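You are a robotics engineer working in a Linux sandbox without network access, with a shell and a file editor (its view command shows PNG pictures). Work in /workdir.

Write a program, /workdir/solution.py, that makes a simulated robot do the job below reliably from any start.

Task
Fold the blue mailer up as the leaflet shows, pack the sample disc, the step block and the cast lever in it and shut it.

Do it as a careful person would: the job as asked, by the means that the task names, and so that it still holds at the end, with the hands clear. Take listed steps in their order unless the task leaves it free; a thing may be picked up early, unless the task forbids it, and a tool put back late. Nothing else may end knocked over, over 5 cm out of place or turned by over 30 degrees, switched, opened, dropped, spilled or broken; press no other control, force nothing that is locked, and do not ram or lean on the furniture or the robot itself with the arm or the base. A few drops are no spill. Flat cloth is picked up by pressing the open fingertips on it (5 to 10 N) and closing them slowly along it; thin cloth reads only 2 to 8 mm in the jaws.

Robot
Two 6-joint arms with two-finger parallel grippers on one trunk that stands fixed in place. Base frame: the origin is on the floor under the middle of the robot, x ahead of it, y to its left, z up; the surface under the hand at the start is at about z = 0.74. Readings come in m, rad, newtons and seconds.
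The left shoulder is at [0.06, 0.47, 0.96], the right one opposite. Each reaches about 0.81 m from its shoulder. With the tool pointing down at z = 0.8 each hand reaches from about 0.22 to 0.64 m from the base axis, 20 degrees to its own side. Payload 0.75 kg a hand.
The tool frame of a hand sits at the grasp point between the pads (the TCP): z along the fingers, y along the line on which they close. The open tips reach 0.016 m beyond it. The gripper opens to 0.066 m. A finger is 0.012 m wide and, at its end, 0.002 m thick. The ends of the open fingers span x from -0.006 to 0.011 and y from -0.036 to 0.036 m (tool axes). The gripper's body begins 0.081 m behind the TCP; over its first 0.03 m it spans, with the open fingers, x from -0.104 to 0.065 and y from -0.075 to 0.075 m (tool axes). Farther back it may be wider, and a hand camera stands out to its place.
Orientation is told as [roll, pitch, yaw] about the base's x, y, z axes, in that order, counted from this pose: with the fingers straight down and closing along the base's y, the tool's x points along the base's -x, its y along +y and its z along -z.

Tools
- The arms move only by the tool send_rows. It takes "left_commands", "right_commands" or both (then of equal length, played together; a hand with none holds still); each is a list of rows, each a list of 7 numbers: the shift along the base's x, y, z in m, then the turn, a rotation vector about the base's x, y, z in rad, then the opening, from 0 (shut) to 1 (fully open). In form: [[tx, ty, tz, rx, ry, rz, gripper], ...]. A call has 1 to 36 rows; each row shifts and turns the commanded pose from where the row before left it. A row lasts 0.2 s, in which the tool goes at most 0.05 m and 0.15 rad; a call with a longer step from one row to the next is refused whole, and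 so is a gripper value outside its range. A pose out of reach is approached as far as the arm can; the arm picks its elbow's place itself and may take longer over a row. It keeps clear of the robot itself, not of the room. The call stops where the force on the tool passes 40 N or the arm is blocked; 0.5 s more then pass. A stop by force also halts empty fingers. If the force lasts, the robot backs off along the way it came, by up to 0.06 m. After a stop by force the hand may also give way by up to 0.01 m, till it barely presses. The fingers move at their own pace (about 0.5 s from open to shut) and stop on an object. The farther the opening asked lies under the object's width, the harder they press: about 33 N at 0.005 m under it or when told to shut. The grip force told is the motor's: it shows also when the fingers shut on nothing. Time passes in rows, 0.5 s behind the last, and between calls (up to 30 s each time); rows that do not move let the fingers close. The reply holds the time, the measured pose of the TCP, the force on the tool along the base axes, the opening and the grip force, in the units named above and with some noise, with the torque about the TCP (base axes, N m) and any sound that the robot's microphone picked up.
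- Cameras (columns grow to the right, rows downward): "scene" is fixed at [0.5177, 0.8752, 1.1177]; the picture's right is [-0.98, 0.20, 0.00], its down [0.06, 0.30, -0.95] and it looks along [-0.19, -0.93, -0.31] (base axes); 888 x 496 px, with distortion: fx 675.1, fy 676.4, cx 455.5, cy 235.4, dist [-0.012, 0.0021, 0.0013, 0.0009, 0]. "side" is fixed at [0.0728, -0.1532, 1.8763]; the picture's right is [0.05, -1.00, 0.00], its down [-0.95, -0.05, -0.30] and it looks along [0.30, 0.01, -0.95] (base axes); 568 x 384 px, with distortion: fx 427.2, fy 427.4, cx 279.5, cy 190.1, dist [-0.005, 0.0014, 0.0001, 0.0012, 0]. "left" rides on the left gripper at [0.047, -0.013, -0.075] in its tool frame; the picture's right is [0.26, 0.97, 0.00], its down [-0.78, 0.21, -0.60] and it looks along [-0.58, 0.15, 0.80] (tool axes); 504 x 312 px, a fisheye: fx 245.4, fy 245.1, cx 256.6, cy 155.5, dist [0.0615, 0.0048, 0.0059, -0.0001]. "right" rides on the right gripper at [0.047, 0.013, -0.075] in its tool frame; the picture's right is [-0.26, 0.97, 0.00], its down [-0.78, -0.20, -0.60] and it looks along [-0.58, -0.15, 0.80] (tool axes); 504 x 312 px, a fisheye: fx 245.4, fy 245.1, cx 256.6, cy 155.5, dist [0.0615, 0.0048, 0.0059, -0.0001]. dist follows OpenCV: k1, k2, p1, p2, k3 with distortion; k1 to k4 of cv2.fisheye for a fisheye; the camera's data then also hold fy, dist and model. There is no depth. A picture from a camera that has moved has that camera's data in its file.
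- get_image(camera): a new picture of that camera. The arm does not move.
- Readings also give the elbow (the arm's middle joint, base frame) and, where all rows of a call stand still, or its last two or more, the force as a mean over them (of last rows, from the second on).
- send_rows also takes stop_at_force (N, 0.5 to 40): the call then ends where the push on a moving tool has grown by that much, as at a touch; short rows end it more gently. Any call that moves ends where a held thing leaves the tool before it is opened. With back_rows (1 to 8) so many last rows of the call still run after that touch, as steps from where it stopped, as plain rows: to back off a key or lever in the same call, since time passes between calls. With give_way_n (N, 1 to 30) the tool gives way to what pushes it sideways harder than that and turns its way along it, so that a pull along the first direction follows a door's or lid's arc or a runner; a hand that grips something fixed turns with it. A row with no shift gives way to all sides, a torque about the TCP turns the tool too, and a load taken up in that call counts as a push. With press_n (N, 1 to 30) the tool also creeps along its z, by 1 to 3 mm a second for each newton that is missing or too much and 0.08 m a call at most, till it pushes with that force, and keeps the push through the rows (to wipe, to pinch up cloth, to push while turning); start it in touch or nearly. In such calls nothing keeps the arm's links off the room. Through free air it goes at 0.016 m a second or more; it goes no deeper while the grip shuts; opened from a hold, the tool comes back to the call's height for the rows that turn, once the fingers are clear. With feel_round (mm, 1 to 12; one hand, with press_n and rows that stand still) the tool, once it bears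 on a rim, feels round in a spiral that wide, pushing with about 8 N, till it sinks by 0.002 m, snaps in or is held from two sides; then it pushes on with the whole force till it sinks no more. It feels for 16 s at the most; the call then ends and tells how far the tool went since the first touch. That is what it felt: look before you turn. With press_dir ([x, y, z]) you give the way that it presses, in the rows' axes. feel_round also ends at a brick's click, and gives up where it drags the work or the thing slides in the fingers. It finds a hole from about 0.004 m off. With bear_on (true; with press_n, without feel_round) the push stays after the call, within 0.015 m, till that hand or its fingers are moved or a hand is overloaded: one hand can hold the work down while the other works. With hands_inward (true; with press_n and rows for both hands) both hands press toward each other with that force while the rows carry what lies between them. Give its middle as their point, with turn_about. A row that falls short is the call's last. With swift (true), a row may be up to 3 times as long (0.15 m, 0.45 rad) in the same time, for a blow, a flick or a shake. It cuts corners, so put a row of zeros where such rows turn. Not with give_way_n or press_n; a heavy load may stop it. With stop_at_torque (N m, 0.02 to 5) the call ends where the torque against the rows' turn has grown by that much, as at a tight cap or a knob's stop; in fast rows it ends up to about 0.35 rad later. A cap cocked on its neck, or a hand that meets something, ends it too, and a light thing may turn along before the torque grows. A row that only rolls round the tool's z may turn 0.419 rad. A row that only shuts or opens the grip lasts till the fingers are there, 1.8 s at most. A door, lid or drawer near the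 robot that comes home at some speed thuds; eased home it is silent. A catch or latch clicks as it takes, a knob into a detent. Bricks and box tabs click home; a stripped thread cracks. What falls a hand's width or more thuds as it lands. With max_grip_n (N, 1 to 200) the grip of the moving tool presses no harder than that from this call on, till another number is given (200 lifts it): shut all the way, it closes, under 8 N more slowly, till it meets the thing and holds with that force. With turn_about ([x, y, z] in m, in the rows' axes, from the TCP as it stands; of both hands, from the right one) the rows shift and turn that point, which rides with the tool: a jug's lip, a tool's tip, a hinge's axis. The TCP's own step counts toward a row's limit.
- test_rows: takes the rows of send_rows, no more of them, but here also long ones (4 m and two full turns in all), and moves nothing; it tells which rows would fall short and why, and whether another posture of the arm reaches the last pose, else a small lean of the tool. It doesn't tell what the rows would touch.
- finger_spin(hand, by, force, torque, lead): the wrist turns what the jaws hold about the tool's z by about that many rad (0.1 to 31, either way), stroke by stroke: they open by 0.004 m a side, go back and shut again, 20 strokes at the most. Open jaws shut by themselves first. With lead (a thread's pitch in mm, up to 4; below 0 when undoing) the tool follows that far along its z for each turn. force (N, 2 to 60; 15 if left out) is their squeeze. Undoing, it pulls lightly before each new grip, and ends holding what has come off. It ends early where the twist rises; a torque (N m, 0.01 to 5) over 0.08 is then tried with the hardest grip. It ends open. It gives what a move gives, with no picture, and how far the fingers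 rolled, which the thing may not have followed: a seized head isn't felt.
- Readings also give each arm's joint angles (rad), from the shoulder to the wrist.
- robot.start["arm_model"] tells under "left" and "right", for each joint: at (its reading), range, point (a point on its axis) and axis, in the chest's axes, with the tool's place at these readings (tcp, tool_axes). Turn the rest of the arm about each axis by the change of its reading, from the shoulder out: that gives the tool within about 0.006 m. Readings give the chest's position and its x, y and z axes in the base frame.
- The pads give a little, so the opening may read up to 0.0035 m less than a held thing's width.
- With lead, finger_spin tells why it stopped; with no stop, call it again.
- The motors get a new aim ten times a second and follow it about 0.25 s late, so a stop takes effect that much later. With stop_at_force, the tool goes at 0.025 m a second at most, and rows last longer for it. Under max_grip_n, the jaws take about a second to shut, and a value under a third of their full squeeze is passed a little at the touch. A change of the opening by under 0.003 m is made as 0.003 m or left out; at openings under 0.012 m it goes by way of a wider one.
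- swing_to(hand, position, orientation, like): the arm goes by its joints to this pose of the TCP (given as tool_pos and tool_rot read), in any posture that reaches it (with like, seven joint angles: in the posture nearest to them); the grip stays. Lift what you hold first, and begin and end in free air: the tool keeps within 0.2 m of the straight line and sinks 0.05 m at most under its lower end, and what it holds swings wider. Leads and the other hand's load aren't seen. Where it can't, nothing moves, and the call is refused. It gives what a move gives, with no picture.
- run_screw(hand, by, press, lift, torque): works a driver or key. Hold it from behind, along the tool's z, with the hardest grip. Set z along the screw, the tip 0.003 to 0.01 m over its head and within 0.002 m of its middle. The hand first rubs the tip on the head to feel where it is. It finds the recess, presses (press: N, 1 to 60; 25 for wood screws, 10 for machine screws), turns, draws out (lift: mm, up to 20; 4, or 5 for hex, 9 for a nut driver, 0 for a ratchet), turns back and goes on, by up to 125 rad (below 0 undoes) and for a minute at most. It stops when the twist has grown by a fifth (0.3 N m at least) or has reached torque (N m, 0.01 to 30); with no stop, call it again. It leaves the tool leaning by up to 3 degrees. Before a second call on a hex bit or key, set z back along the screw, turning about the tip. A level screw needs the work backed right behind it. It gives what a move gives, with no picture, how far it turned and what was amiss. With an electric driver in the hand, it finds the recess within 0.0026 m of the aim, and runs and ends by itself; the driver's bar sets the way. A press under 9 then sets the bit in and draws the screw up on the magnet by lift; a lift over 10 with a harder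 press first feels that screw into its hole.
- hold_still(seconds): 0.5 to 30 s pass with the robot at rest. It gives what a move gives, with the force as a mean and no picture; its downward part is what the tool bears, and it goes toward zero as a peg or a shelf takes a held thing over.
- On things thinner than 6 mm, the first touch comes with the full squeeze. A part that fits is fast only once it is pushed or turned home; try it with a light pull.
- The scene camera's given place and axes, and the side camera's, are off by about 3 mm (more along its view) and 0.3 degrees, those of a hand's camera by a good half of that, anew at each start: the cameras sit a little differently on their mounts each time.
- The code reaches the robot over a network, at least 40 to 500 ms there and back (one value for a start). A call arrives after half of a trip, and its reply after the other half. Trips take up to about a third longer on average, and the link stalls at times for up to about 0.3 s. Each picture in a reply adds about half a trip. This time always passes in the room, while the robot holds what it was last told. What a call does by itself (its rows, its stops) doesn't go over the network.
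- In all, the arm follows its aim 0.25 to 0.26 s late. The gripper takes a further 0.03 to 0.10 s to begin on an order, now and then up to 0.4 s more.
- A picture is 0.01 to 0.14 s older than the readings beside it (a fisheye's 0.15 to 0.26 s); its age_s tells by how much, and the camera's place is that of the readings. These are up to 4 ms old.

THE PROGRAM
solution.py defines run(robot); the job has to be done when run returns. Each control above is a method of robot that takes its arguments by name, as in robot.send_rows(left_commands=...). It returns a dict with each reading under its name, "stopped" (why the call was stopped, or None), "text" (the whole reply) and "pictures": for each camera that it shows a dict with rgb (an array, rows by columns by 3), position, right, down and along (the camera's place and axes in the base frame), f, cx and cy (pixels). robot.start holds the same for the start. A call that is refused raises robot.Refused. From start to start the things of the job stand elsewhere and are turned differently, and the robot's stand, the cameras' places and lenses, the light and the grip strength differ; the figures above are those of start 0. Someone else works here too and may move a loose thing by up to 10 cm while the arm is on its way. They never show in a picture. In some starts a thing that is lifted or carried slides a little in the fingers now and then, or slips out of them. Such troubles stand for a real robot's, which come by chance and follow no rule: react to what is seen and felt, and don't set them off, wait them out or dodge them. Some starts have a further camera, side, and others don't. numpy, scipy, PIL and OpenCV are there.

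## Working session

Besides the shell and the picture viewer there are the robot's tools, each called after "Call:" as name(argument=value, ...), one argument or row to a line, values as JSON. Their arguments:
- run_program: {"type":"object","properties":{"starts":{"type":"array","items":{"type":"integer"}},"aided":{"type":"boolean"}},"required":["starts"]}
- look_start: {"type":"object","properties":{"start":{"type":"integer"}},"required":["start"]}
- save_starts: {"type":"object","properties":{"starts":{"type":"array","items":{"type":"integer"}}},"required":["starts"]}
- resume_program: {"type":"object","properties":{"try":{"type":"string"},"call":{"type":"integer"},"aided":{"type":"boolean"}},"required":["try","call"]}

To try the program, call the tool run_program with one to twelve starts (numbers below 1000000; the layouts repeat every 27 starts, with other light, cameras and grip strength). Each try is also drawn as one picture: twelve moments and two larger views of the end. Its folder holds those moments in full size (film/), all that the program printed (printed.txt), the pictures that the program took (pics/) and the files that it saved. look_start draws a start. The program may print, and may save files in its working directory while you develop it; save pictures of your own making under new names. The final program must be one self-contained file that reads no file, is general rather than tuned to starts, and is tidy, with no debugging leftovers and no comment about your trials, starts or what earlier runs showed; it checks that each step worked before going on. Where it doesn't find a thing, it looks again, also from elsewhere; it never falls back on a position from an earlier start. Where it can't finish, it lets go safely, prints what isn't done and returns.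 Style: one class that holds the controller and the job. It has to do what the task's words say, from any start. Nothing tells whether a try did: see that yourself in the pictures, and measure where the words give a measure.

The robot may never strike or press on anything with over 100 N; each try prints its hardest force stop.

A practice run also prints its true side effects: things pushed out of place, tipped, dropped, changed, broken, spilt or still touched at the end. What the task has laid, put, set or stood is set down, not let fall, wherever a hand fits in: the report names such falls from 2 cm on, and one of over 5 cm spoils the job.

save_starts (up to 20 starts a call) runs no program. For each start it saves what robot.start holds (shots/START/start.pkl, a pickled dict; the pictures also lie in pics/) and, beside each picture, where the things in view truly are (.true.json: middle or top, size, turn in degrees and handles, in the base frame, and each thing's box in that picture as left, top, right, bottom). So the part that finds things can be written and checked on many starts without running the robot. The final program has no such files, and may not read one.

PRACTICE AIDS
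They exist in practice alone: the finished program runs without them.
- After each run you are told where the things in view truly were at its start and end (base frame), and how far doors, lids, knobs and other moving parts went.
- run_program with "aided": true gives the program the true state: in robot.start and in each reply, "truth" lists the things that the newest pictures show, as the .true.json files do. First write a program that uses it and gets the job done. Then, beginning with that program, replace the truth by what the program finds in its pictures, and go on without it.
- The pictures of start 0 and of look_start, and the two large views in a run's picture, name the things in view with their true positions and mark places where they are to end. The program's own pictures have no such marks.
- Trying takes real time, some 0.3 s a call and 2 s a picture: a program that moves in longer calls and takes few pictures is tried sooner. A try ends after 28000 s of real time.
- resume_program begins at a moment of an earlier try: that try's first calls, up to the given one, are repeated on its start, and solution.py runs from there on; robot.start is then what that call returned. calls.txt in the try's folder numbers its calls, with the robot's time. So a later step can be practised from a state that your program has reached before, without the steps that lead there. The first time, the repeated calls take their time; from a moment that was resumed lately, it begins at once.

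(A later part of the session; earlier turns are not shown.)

Call:
run_program(
  starts=[1024,1025,1000,1001,1002,1003],
)

```text
start 1024: the program ran to its end; ended at 1157 s after 649 calls; force stops 0; side effects: none; picture: runs/099_start1024/film.png
truly, at the start (base frame, m): blue mailer middle [0.33, 0.074, 0.741], turned -108.0 degrees; sample disc middle [0.582, 0.248, 0.748], turned 83.0 degrees; blue mailer inside top [0.333, 0.073, 0.743], turned -108.0 degrees; step block middle [0.481, 0.328, 0.748], turned 80.0 degrees; cast lever middle [0.611, -0.214, 0.748], turned -26.0 degrees; blue mailer left inner wall middle [0.394, 0.272, 0.741], turned to 0.0 degrees (shut 90.0, open 0.0); blue mailer left wall top middle [0.382, 0.236, 0.741], turned to 0.0 degrees (shut 90.0, open 0.0); blue mailer right outer wall middle [0.289, -0.053, 0.741], turned to 0.0 degrees (shut 90.0, open 0.0); blue mailer left outer wall middle [0.37, 0.2, 0.741], turned to 0.0 degrees (shut 90.0, open 0.0); blue mailer right wall top middle [0.277, -0.089, 0.741], turned to 0.0 degrees (shut 90.0, open 0.0); blue mailer right front ear middle [0.202, -0.014, 0.741], turned to -0.0 degrees (shut 90.0, open 0.0); blue mailer left front ear middle [0.277, 0.22, 0.741], turned to -0.0 degrees (shut 90.0, open 0.0); blue mailer right inner wall middle [0.266, -0.124, 0.741], turned to 0.0 degrees (shut 90.0, open 0.0); blue mailer right back ear middle [0.382, -0.072, 0.741], turned to 0.0 degrees (shut 90.0, open 0.0); blue mailer front wall middle [0.238, 0.103, 0.741], turned to 0.0 degrees (shut 90.0, open 0.0); blue mailer left back ear middle [0.457, 0.161, 0.741], turned to 0.0 degrees (shut 90.0, open 0.0)
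truly, at the end (base frame, m): blue mailer middle [0.316, -0.061, 0.741], turned -77.0 degrees; sample disc middle [0.303, -0.062, 0.751], turned 127.0 degrees; step block middle [0.311, -0.011, 0.751], turned 12.0 degrees; cast lever middle [0.339, -0.106, 0.751], turned 13.0 degrees; blue mailer right wall top middle [0.338, -0.154, 0.811], turned to 80.2 degrees (shut 90.0, open 0.0); blue mailer right front ear middle [0.305, -0.161, 0.775], turned to 89.6 degrees (shut 90.0, open 0.0); blue mailer right outer wall middle [0.339, -0.157, 0.776], turned to 89.7 degrees (shut 90.0, open 0.0); blue mailer right inner wall middle [0.337, -0.15, 0.778], turned to 99.1 degrees (shut 90.0, open 0.0); blue mailer right lid wing middle [0.337, -0.142, 0.783], turned to 97.6 degrees (shut 90.0, open 0.0); blue mailer lid middle [0.317, -0.061, 0.808], turned to 91.2 degrees (shut 90.0, open 0.0); blue mailer front wall middle [0.256, -0.075, 0.776], turned to 89.4 degrees (shut 90.0, open 0.0); blue mailer tuck flap middle [0.259, -0.074, 0.775], turned to 88.4 degrees (shut 90.0, open 0.0); blue mailer left wall top middle [0.295, 0.032, 0.811], turned to 80.7 degrees (shut 90.0, open 0.0); blue mailer left back ear middle [0.327, 0.039, 0.774], turned to 89.6 degrees (shut 90.0, open 0.0); blue mailer left outer wall middle [0.294, 0.035, 0.776], turned to 89.7 degrees (shut 90.0, open 0.0); blue mailer back wall middle [0.376, -0.047, 0.776], turned to 91.0 degrees (shut 90.0, open 0.0)
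truly, parts that move: blue mailer left inner wall turns from 90 (shut) to 0 (open) degrees: 0 at the start, -0.1 to 111.1 on the way, 98.6 at the end; blue mailer left wall top turns from 90 (shut) to 0 (open) degrees: 0 at the start, -0.1 to 97.6 on the way, 80.7 at the end; blue mailer right outer wall turns from 90 (shut) to 0 (open) degrees: 0 at the start, 0 to 90.3 on the way, 89.7 at the end; blue mailer left outer wall turns from 90 (shut) to 0 (open) degrees: 0 at the start, 0 to 90.3 on the way, 89.7 at the end; blue mailer right wall top turns from 90 (shut) to 0 (open) degrees: 0 at the start, 0 to 98.2 on the way, 80.2 at the end; blue mailer right front ear turns from 90 (shut) to 0 (open) degrees: -0 at the start, -75.3 to 159.4 on the way, 89.6 at the end; blue mailer left front ear turns from 90 (shut) to 0 (open) degrees: -0 at the start, -75.3 to 158.4 on the way, 89.6 at the end; blue mailer right inner wall turns from 90 (shut) to 0 (open) degrees: 0 at the start, -0.1 to 111.4 on the way, 99.1 at the end

start 1025: the program ran to its end; ended at 1102 s after 632 calls; force stops 0; side effects: none; picture: runs/099_start1025/film.png
truly, at the start (base frame, m): blue mailer middle [0.271, 0.004, 0.741], turned -118.0 degrees; sample disc middle [0.327, 0.5, 0.748], turned 8.0 degrees; blue mailer inside top [0.275, 0.002, 0.743], turned -118.0 degrees; step block middle [0.286, 0.349, 0.748], turned 108.0 degrees; cast lever middle [0.459, -0.256, 0.748], turned -167.0 degrees; blue mailer back wall middle [0.356, -0.041, 0.741], turned to -0.0 degrees (shut 90.0, open 0.0); blue mailer left back ear middle [0.412, 0.069, 0.741], turned to 0.0 degrees (shut 90.0, open 0.0); blue mailer lid middle [0.44, -0.085, 0.741], turned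 to -0.0 degrees (shut 90.0, open 0.0); blue mailer left outer wall middle [0.333, 0.122, 0.741], turned to 0.0 degrees (shut 90.0, open 0.0); blue mailer right back ear middle [0.298, -0.148, 0.741], turned to 0.0 degrees (shut 90.0, open 0.0); blue mailer left lid wing middle [0.493, 0.015, 0.741], turned to 0.0 degrees (shut 90.0, open 0.0); blue mailer left wall top middle [0.351, 0.155, 0.741], turned to 0.0 degrees (shut 90.0, open 0.0); blue mailer right outer wall middle [0.209, -0.113, 0.741], turned to 0.0 degrees (shut 90.0, open 0.0); blue mailer front wall middle [0.186, 0.049, 0.741], turned to 0.0 degrees (shut 90.0, open 0.0); blue mailer right lid wing middle [0.387, -0.185, 0.741], turned to 0.0 degrees (shut 90.0, open 0.0); blue mailer left front ear middle [0.244, 0.157, 0.741], turned to -0.0 degrees (shut 90.0, open 0.0)
truly, at the end (base frame, m): blue mailer middle [0.325, -0.056, 0.741], turned -77.0 degrees; sample disc middle [0.312, -0.057, 0.751], turned -112.0 degrees; blue mailer inside top [0.329, -0.055, 0.743], turned -77.0 degrees; step block middle [0.32, -0.006, 0.751], turned 13.0 degrees; cast lever middle [0.342, -0.103, 0.751], turned 13.0 degrees; blue mailer right wall top middle [0.347, -0.149, 0.811], turned to 82.5 degrees (shut 90.0, open 0.0); blue mailer right outer wall middle [0.348, -0.152, 0.776], turned to 89.6 degrees (shut 90.0, open 0.0); blue mailer right inner wall middle [0.346, -0.145, 0.777], turned to 96.9 degrees (shut 90.0, open 0.0); blue mailer right lid wing middle [0.345, -0.138, 0.783], turned to 97.0 degrees (shut 90.0, open 0.0); blue mailer right back ear middle [0.379, -0.141, 0.774], turned to 89.6 degrees (shut 90.0, open 0.0); blue mailer lid middle [0.325, -0.056, 0.808], turned to 91.2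 degrees (shut 90.0, open 0.0); blue mailer front wall middle [0.265, -0.07, 0.776], turned to 89.4 degrees (shut 90.0, open 0.0); blue mailer tuck flap middle [0.268, -0.07, 0.775], turned to 88.4 degrees (shut 90.0, open 0.0); blue mailer left wall top middle [0.303, 0.036, 0.811], turned to 80.5 degrees (shut 90.0, open 0.0); blue mailer left back ear middle [0.335, 0.044, 0.774], turned to 89.6 degrees (shut 90.0, open 0.0); blue mailer left outer wall middle [0.302, 0.04, 0.776], turned to 89.7 degrees (shut 90.0, open 0.0)
truly, parts that move: blue mailer back wall turns from 90 (shut) to 0 (open) degrees: -0 at the start, -0 to 161.7 on the way, 91 at the end; blue mailer left back ear turns from 90 (shut) to 0 (open) degrees: 0 at the start, -76.6 to 152.5 on the way, 89.6 at the end; blue mailer lid turns from 90 (shut) to 0 (open) degrees: -0 at the start, -47 to 91.5 on the way, 91.2 at the end; blue mailer left outer wall turns from 90 (shut) to 0 (open) degrees: 0 at the start, 0 to 90.3 on the way, 89.7 at the end; blue mailer right back ear turns from 90 (shut) to 0 (open) degrees: 0 at the start, -76.6 to 155.5 on the way, 89.6 at the end; blue mailer left lid wing turns from 90 (shut) to 0 (open) degrees: 0 at the start, 0 to 167.5 on the way, 96.4 at the end; blue mailer left wall top turns from 90 (shut) to 0 (open) degrees: 0 at the start, 0 to 97.5 on the way, 80.5 at the end; blue mailer right outer wall turns from 90 (shut) to 0 (open) degrees: 0 at the start, 0 to 90.3 on the way, 89.6 at the end

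start 1000: the program ran to its end; ended at 1255 s after 915 calls; force stops 0; side effects: none; picture: runs/099_start1000/film.png
truly, at the start (base frame, m): blue mailer middle [0.299, -0.071, 0.741], turned -57.0 degrees; sample disc middle [0.287, 0.283, 0.748], turned 29.0 degrees; blue mailer inside top [0.302, -0.069, 0.743], turned -57.0 degrees; step block middle [0.617, 0.078, 0.748], turned -27.0 degrees; cast lever middle [0.459, -0.33, 0.748], turned 64.0 degrees; blue mailer right wall top middle [0.393, -0.214, 0.741], turned to 0.0 degrees (shut 90.0, open 0.0); blue mailer right outer wall middle [0.372, -0.182, 0.741], turned to 0.0 degrees (shut 90.0, open 0.0); blue mailer right inner wall middle [0.413, -0.245, 0.741], turned to 0.0 degrees (shut 90.0, open 0.0); blue mailer right front ear middle [0.287, -0.226, 0.741], turned to -0.0 degrees (shut 90.0, open 0.0); blue mailer right back ear middle [0.445, -0.121, 0.741], turned to 0.0 degrees (shut 90.0, open 0.0); blue mailer left back ear middle [0.31, 0.083, 0.741], turned to 0.0 degrees (shut 90.0, open 0.0); blue mailer left lid wing middle [0.396, 0.128, 0.741], turned to 0.0 degrees (shut 90.0, open 0.0); blue mailer front wall middle [0.219, -0.124, 0.741], turned to 0.0 degrees (shut 90.0, open 0.0); blue mailer left outer wall middle [0.226, 0.04, 0.741], turned to 0.0 degrees (shut 90.0, open 0.0); blue mailer left wall top middle [0.205, 0.071, 0.741], turned to 0.0 degrees (shut 90.0, open 0.0); blue mailer back wall middle [0.379, -0.018, 0.741], turned to -0.0 degrees (shut 90.0, open 0.0)
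truly, at the end (base frame, m): blue mailer middle [0.381, 0.109, 0.742], turned -7.0 degrees; sample disc middle [0.425, 0.446, 0.748], turned 30.0 degrees; blue mailer inside top [0.382, 0.113, 0.743], turned -7.0 degrees; step block middle [0.325, 0.445, 0.748], turned 0.0 degrees; cast lever middle [0.437, -0.435, 0.748], turned 3.0 degrees; blue mailer left lid wing middle [0.294, 0.313, 0.742], turned to 0.1 degrees (shut 90.0, open 0.0); blue mailer lid middle [0.406, 0.298, 0.742], turned to -0.0 degrees (shut 90.0, open 0.0); blue mailer tuck flap middle [0.417, 0.388, 0.741], turned to 0.0 degrees (shut 90.0, open 0.0); blue mailer left back ear middle [0.272, 0.219, 0.742], turned to 0.2 degrees (shut 90.0, open 0.0); blue mailer back wall middle [0.394, 0.204, 0.742], turned to -0.0 degrees (shut 90.0, open 0.0); blue mailer right lid wing middle [0.518, 0.284, 0.742], turned to 0.3 degrees (shut 90.0, open 0.0); blue mailer left outer wall middle [0.249, 0.126, 0.742], turned to 0.0 degrees (shut 90.0, open 0.0); blue mailer left wall top middle [0.212, 0.131, 0.742], turned to 0.0 degrees (shut 90.0, open 0.0); blue mailer right back ear middle [0.515, 0.187, 0.742], turned to 0.4 degrees (shut 90.0, open 0.0); blue mailer left inner wall middle [0.175, 0.136, 0.742], turned to 0.0 degrees (shut 90.0, open 0.0); leaflet middle [0.665, -0.473, 0.873], turned -83.0 degrees
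truly, parts that move: blue mailer right wall top turns from 90 (shut) to 0 (open) degrees: 0 at the start, -0.1 to 0.2 on the way, -0.1 at the end; blue mailer right outer wall turns from 90 (shut) to 0 (open) degrees: 0 at the start, 0 to 0.4 on the way, 0.1 at the end; blue mailer right inner wall turns from 90 (shut) to 0 (open) degrees: 0 at the start, 0 to 0 on the way, -0 at the end; blue mailer right front ear turns from 90 (shut) to 0 (open) degrees: -0 at the start, -0 to 0.4 on the way, 0.3 at the end; blue mailer right back ear turns from 90 (shut) to 0 (open) degrees: 0 at the start, 0 to 0.4 on the way, 0.4 at the end; blue mailer left back ear turns from 90 (shut) to 0 (open) degrees: 0 at the start, 0 to 0.2 on the way, 0.2 at the end; blue mailer left lid wing turns from 90 (shut) to 0 (open) degrees: 0 at the start, 0 to 0.2 on the way, 0.1 at the end; blue mailer front wall turns from 90 (shut) to 0 (open) degrees: 0 at the start, 0 to 1 on the way, 0.8 at the end
clearing the table: stopped in row 12 (right hand): the held thing left the tool; the commanded pose is now the measured one
raising the front wall: the front wall could not be lifted
raising the front wall: the front wall could not be lifted
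raising the front wall: the front wall could not be lifted
raising the front wall: the front wall could not be lifted
raising the front wall: the front wall could not be lifted
raising the front wall: the front wall could not be lifted
raising the front wall: the front wall could not be lifted
raising the front wall: the front wall could not be lifted
Not done: raising the front wall, raising the back wall, folding the left side, folding the right side, packing the parts, folding the right wing, folding the left wing, shutting the lid

start 1001: the program ran to its end; ended at 1221 s after 662 calls; force stops 0; side effects: none; picture: runs/099_start1001/film.png
truly, at the start (base frame, m): blue mailer middle [0.354, 0.031, 0.741], turned -52.0 degrees; sample disc middle [0.622, 0.287, 0.748], turned -29.0 degrees; blue mailer inside top [0.357, 0.033, 0.743], turned -52.0 degrees; step block middle [0.741, 0.268, 0.748], turned -130.0 degrees; cast lever middle [0.41, -0.295, 0.748], turned 135.0 degrees; blue mailer right front ear middle [0.356, -0.124, 0.741], turned to -0.0 degrees (shut 90.0, open 0.0); blue mailer front wall middle [0.279, -0.029, 0.741], turned to 0.0 degrees (shut 90.0, open 0.0); blue mailer right outer wall middle [0.437, -0.073, 0.741], turned to 0.0 degrees (shut 90.0, open 0.0); blue mailer right wall top middle [0.46, -0.103, 0.741], turned to 0.0 degrees (shut 90.0, open 0.0); blue mailer right inner wall middle [0.483, -0.132, 0.741], turned to 0.0 degrees (shut 90.0, open 0.0); blue mailer right back ear middle [0.504, -0.006, 0.741], turned to 0.0 degrees (shut 90.0, open 0.0); blue mailer left back ear middle [0.352, 0.186, 0.741], turned to 0.0 degrees (shut 90.0, open 0.0); blue mailer left outer wall middle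 [0.271, 0.135, 0.741], turned to 0.0 degrees (shut 90.0, open 0.0); blue mailer left wall top middle [0.248, 0.165, 0.741], turned to 0.0 degrees (shut 90.0, open 0.0); blue mailer left inner wall middle [0.225, 0.194, 0.741], turned to 0.0 degrees (shut 90.0, open 0.0); blue mailer left front ear middle [0.204, 0.068, 0.741], turned to -0.0 degrees (shut 90.0, open 0.0)
truly, at the end (base frame, m): blue mailer middle [0.332, -0.059, 0.741], turned -76.0 degrees; sample disc middle [0.321, -0.064, 0.751], turned -111.0 degrees; step block middle [0.327, -0.012, 0.751], turned -167.0 degrees; cast lever middle [0.356, -0.104, 0.751], turned -166.0 degrees; blue mailer right wall top middle [0.356, -0.151, 0.811], turned to 80.7 degrees (shut 90.0, open 0.0); blue mailer right front ear middle [0.322, -0.159, 0.775], turned to 89.6 degrees (shut 90.0, open 0.0); blue mailer right outer wall middle [0.356, -0.154, 0.776], turned to 89.7 degrees (shut 90.0, open 0.0); blue mailer right inner wall middle [0.355, -0.147, 0.778], turned to 98.7 degrees (shut 90.0, open 0.0); blue mailer right lid wing middle [0.354, -0.14, 0.783], turned to 97.1 degrees (shut 90.0, open 0.0); blue mailer right back ear middle [0.388, -0.143, 0.774], turned to 89.6 degrees (shut 90.0, open 0.0); blue mailer lid middle [0.333, -0.059, 0.808], turned to 91.1 degrees (shut 90.0, open 0.0); blue mailer front wall middle [0.272, -0.074, 0.776], turned to 89.3 degrees (shut 90.0, open 0.0); blue mailer tuck flap middle [0.275, -0.073, 0.775], turned to 88.5 degrees (shut 90.0, open 0.0); blue mailer left wall top middle [0.309, 0.033, 0.811], turned to 82.0 degrees (shut 90.0, open 0.0); blue mailer left back ear middle [0.341, 0.042, 0.774], turned to 89.6 degrees (shut 90.0, open 0.0); blue mailer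 back wall middle [0.391, -0.044, 0.776], turned to 91.1 degrees (shut 90.0, open 0.0)
truly, parts that move: blue mailer right front ear turns from 90 (shut) to 0 (open) degrees: -0 at the start, -69.1 to 159 on the way, 89.6 at the end; blue mailer front wall turns from 90 (shut) to 0 (open) degrees: 0 at the start, 0 to 158.3 on the way, 89.3 at the end; blue mailer right outer wall turns from 90 (shut) to 0 (open) degrees: 0 at the start, -0.1 to 90.3 on the way, 89.7 at the end; blue mailer right wall top turns from 90 (shut) to 0 (open) degrees: 0 at the start, -0.1 to 98.1 on the way, 80.7 at the end; blue mailer right inner wall turns from 90 (shut) to 0 (open) degrees: 0 at the start, -0.1 to 110.4 on the way, 98.7 at the end; blue mailer right back ear turns from 90 (shut) to 0 (open) degrees: 0 at the start, -75.4 to 156.1 on the way, 89.6 at the end; blue mailer left back ear turns from 90 (shut) to 0 (open) degrees: 0 at the start, -75.4 to 150.3 on the way, 89.6 at the end; blue mailer left outer wall turns from 90 (shut) to 0 (open) degrees: 0 at the start, 0 to 90.3 on the way, 89.7 at the end

start 1002: the program ran to its end; ended at 1504 s after 740 calls; force stops 0; side effects: none; picture: runs/099_start1002/film.png
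truly, at the start (base frame, m): blue mailer middle [0.292, 0.071, 0.741], turned -92.0 degrees; sample disc middle [0.448, 0.26, 0.748], turned -125.0 degrees; blue mailer inside top [0.296, 0.071, 0.743], turned -92.0 degrees; step block middle [0.317, 0.346, 0.748], turned 174.0 degrees; cast lever middle [0.554, -0.241, 0.748], turned 75.0 degrees; blue mailer left inner wall middle [0.299, 0.279, 0.741], turned to 0.0 degrees (shut 90.0, open 0.0); blue mailer left wall top middle [0.298, 0.241, 0.741], turned to 0.0 degrees (shut 90.0, open 0.0); blue mailer left back ear middle [0.391, 0.19, 0.741], turned to 0.0 degrees (shut 90.0, open 0.0); blue mailer left outer wall middle [0.297, 0.204, 0.741], turned to 0.0 degrees (shut 90.0, open 0.0); blue mailer right back ear middle [0.383, -0.055, 0.741], turned to 0.0 degrees (shut 90.0, open 0.0); blue mailer right wall top middle [0.286, -0.1, 0.741], turned to 0.0 degrees (shut 90.0, open 0.0); blue mailer right outer wall middle [0.288, -0.062, 0.741], turned to 0.0 degrees (shut 90.0, open 0.0); blue mailer right inner wall middle [0.285, -0.137, 0.741], turned to 0.0 degrees (shut 90.0, open 0.0); blue mailer left lid wing middle [0.487, 0.177, 0.741], turned to 0.0 degrees (shut 90.0, open 0.0); blue mailer left front ear middle [0.202, 0.196, 0.741], turned to -0.0 degrees (shut 90.0, open 0.0); blue mailer right lid wing middle [0.479, -0.049, 0.741], turned to 0.0 degrees (shut 90.0, open 0.0)
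truly, at the end (base frame, m): blue mailer middle [0.332, -0.054, 0.741], turned -76.0 degrees; sample disc middle [0.318, -0.057, 0.751], turned -24.0 degrees; blue mailer inside top [0.335, -0.053, 0.743], turned -76.0 degrees; step block middle [0.325, -0.009, 0.751], turned 13.0 degrees; cast lever middle [0.353, -0.1, 0.751], turned 11.0 degrees; blue mailer right wall top middle [0.354, -0.147, 0.811], turned to 80.3 degrees (shut 90.0, open 0.0); blue mailer right front ear middle [0.321, -0.155, 0.775], turned to 89.6 degrees (shut 90.0, open 0.0); blue mailer right outer wall middle [0.355, -0.15, 0.776], turned to 89.7 degrees (shut 90.0, open 0.0); blue mailer right inner wall middle [0.353, -0.143, 0.778], turned to 99.1 degrees (shut 90.0, open 0.0); blue mailer right lid wing middle [0.352, -0.135, 0.783], turned to 98.2 degrees (shut 90.0, open 0.0); blue mailer right back ear middle [0.386, -0.139, 0.774], turned to 89.6 degrees (shut 90.0, open 0.0); blue mailer lid middle [0.332, -0.054, 0.808], turned to 91.1 degrees (shut 90.0, open 0.0); blue mailer front wall middle [0.271, -0.069, 0.776], turned to 89.3 degrees (shut 90.0, open 0.0); blue mailer tuck flap middle [0.274, -0.068, 0.775], turned to 88.5 degrees (shut 90.0, open 0.0); blue mailer left wall top middle [0.309, 0.038, 0.811], turned to 82.1 degrees (shut 90.0, open 0.0); blue mailer left back ear middle [0.342, 0.046, 0.774], turned to 89.6 degrees (shut 90.0, open 0.0)
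truly, parts that move: blue mailer left inner wall turns from 90 (shut) to 0 (open) degrees: 0 at the start, -0.1 to 100 on the way, 97.3 at the end; blue mailer left wall top turns from 90 (shut) to 0 (open) degrees: 0 at the start, -0.1 to 98.4 on the way, 82.1 at the end; blue mailer left back ear turns from 90 (shut) to 0 (open) degrees: 0 at the start, -76.5 to 151 on the way, 89.6 at the end; blue mailer left outer wall turns from 90 (shut) to 0 (open) degrees: 0 at the start, 0 to 90.3 on the way, 89.7 at the end; blue mailer right back ear turns from 90 (shut) to 0 (open) degrees: 0 at the start, -76.5 to 157.8 on the way, 89.6 at the end; blue mailer right wall top turns from 90 (shut) to 0 (open) degrees: 0 at the start, -0.1 to 97.9 on the way, 80.3 at the end; blue mailer right outer wall turns from 90 (shut) to 0 (open) degrees: 0 at the start, 0 to 90.3 on the way, 89.7 at the end; blue mailer right inner wall turns from 90 (shut) to 0 (open) degrees: 0 at the start, -0.1 to 111.4 on the way, 99.1 at the end
clearing the table: stopped in row 9 (left hand): the held thing left the tool; the commanded pose is now the measured one
clearing the table: stopped in row 13 (left hand): the held thing left the tool; the commanded pose is now the measured one
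packing the parts: stopped in row 16 (right hand): the held thing left the tool; the commanded pose is now the measured one

start 1003: the program ran to its end; ended at 1103 s after 641 calls; force stops 0; side effects: none; picture: runs/099_start1003/film.png
truly, at the start (base frame, m): blue mailer middle [0.274, 0.095, 0.741], turned -112.0 degrees; sample disc middle [0.45, 0.246, 0.748], turned -95.0 degrees; blue mailer inside top [0.278, 0.093, 0.743], turned -112.0 degrees; step block middle [0.588, 0.321, 0.748], turned -4.0 degrees; cast lever middle [0.459, -0.178, 0.748], turned 12.0 degrees; blue mailer right back ear middle [0.317, -0.054, 0.741], turned to 0.0 degrees (shut 90.0, open 0.0); blue mailer back wall middle [0.364, 0.059, 0.741], turned to -0.0 degrees (shut 90.0, open 0.0); blue mailer right lid wing middle [0.41, -0.081, 0.741], turned to 0.0 degrees (shut 90.0, open 0.0); blue mailer lid middle [0.452, 0.025, 0.741], turned to -0.0 degrees (shut 90.0, open 0.0); blue mailer right outer wall middle [0.226, -0.029, 0.741], turned to 0.0 degrees (shut 90.0, open 0.0); blue mailer right wall top middle [0.212, -0.064, 0.741], turned to 0.0 degrees (shut 90.0, open 0.0); blue mailer left inner wall middle [0.351, 0.288, 0.741], turned to 0.0 degrees (shut 90.0, open 0.0); blue mailer left wall top middle [0.337, 0.253, 0.741], turned to 0.0 degrees (shut 90.0, open 0.0); blue mailer right inner wall middle [0.198, -0.099, 0.741], turned to 0.0 degrees (shut 90.0, open 0.0); blue mailer tuck flap middle [0.536, -0.009, 0.741], turned to -0.0 degrees (shut 90.0, open 0.0); blue mailer left outer wall middle [0.323, 0.218, 0.741], turned to 0.0 degrees (shut 90.0, open 0.0)
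truly, at the end (base frame, m): blue mailer middle [0.319, -0.06, 0.741], turned -73.0 degrees; sample disc middle [0.304, -0.067, 0.751], turned -94.0 degrees; blue mailer inside top [0.323, -0.059, 0.743], turned -73.0 degrees; step block middle [0.31, -0.016, 0.751], turned -163.0 degrees; cast lever middle [0.342, -0.105, 0.751], turned 17.0 degrees; blue mailer right wall top middle [0.346, -0.152, 0.811], turned to 82.3 degrees (shut 90.0, open 0.0); blue mailer right outer wall middle [0.347, -0.155, 0.776], turned to 89.7 degrees (shut 90.0, open 0.0); blue mailer right inner wall middle [0.345, -0.148, 0.777], turned to 97.0 degrees (shut 90.0, open 0.0); blue mailer right lid wing middle [0.344, -0.14, 0.783], turned to 97.0 degrees (shut 90.0, open 0.0); blue mailer right back ear middle [0.378, -0.142, 0.774], turned to 89.6 degrees (shut 90.0, open 0.0); blue mailer lid middle [0.319, -0.06, 0.808], turned to 91.2 degrees (shut 90.0, open 0.0); blue mailer front wall middle [0.259, -0.078, 0.776], turned to 89.4 degrees (shut 90.0, open 0.0); blue mailer tuck flap middle [0.262, -0.077, 0.775], turned to 88.4 degrees (shut 90.0, open 0.0); blue mailer left wall top middle [0.291, 0.031, 0.811], turned to 80.9 degrees (shut 90.0, open 0.0); blue mailer back wall middle [0.377, -0.043, 0.776], turned to 91.0 degrees (shut 90.0, open 0.0); blue mailer left back ear middle [0.323, 0.04, 0.774], turned to 89.6 degrees (shut 90.0, open 0.0)
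truly, parts that move: blue mailer right back ear turns from 90 (shut) to 0 (open) degrees: 0 at the start, -77.2 to 155.1 on the way, 89.6 at the end; blue mailer back wall turns from 90 (shut) to 0 (open) degrees: -0 at the start, -0.1 to 161.9 on the way, 91 at the end; blue mailer right lid wing turns from 90 (shut) to 0 (open) degrees: 0 at the start, 0 to 168 on the way, 97 at the end; blue mailer lid turns from 90 (shut) to 0 (open) degrees: -0 at the start, -47.6 to 91.3 on the way, 91.2 at the end; blue mailer right outer wall turns from 90 (shut) to 0 (open) degrees: 0 at the start, 0 to 90.3 on the way, 89.7 at the end; blue mailer right wall top turns from 90 (shut) to 0 (open) degrees: 0 at the start, 0 to 98.4 on the way, 82.3 at the end; blue mailer left inner wall turns from 90 (shut) to 0 (open) degrees: 0 at the start, -0.1 to 110.7 on the way, 98.5 at the end; blue mailer left wall top turns from 90 (shut) to 0 (open) degrees: 0 at the start, -0.1 to 97.8 on the way, 80.9 at the end
```

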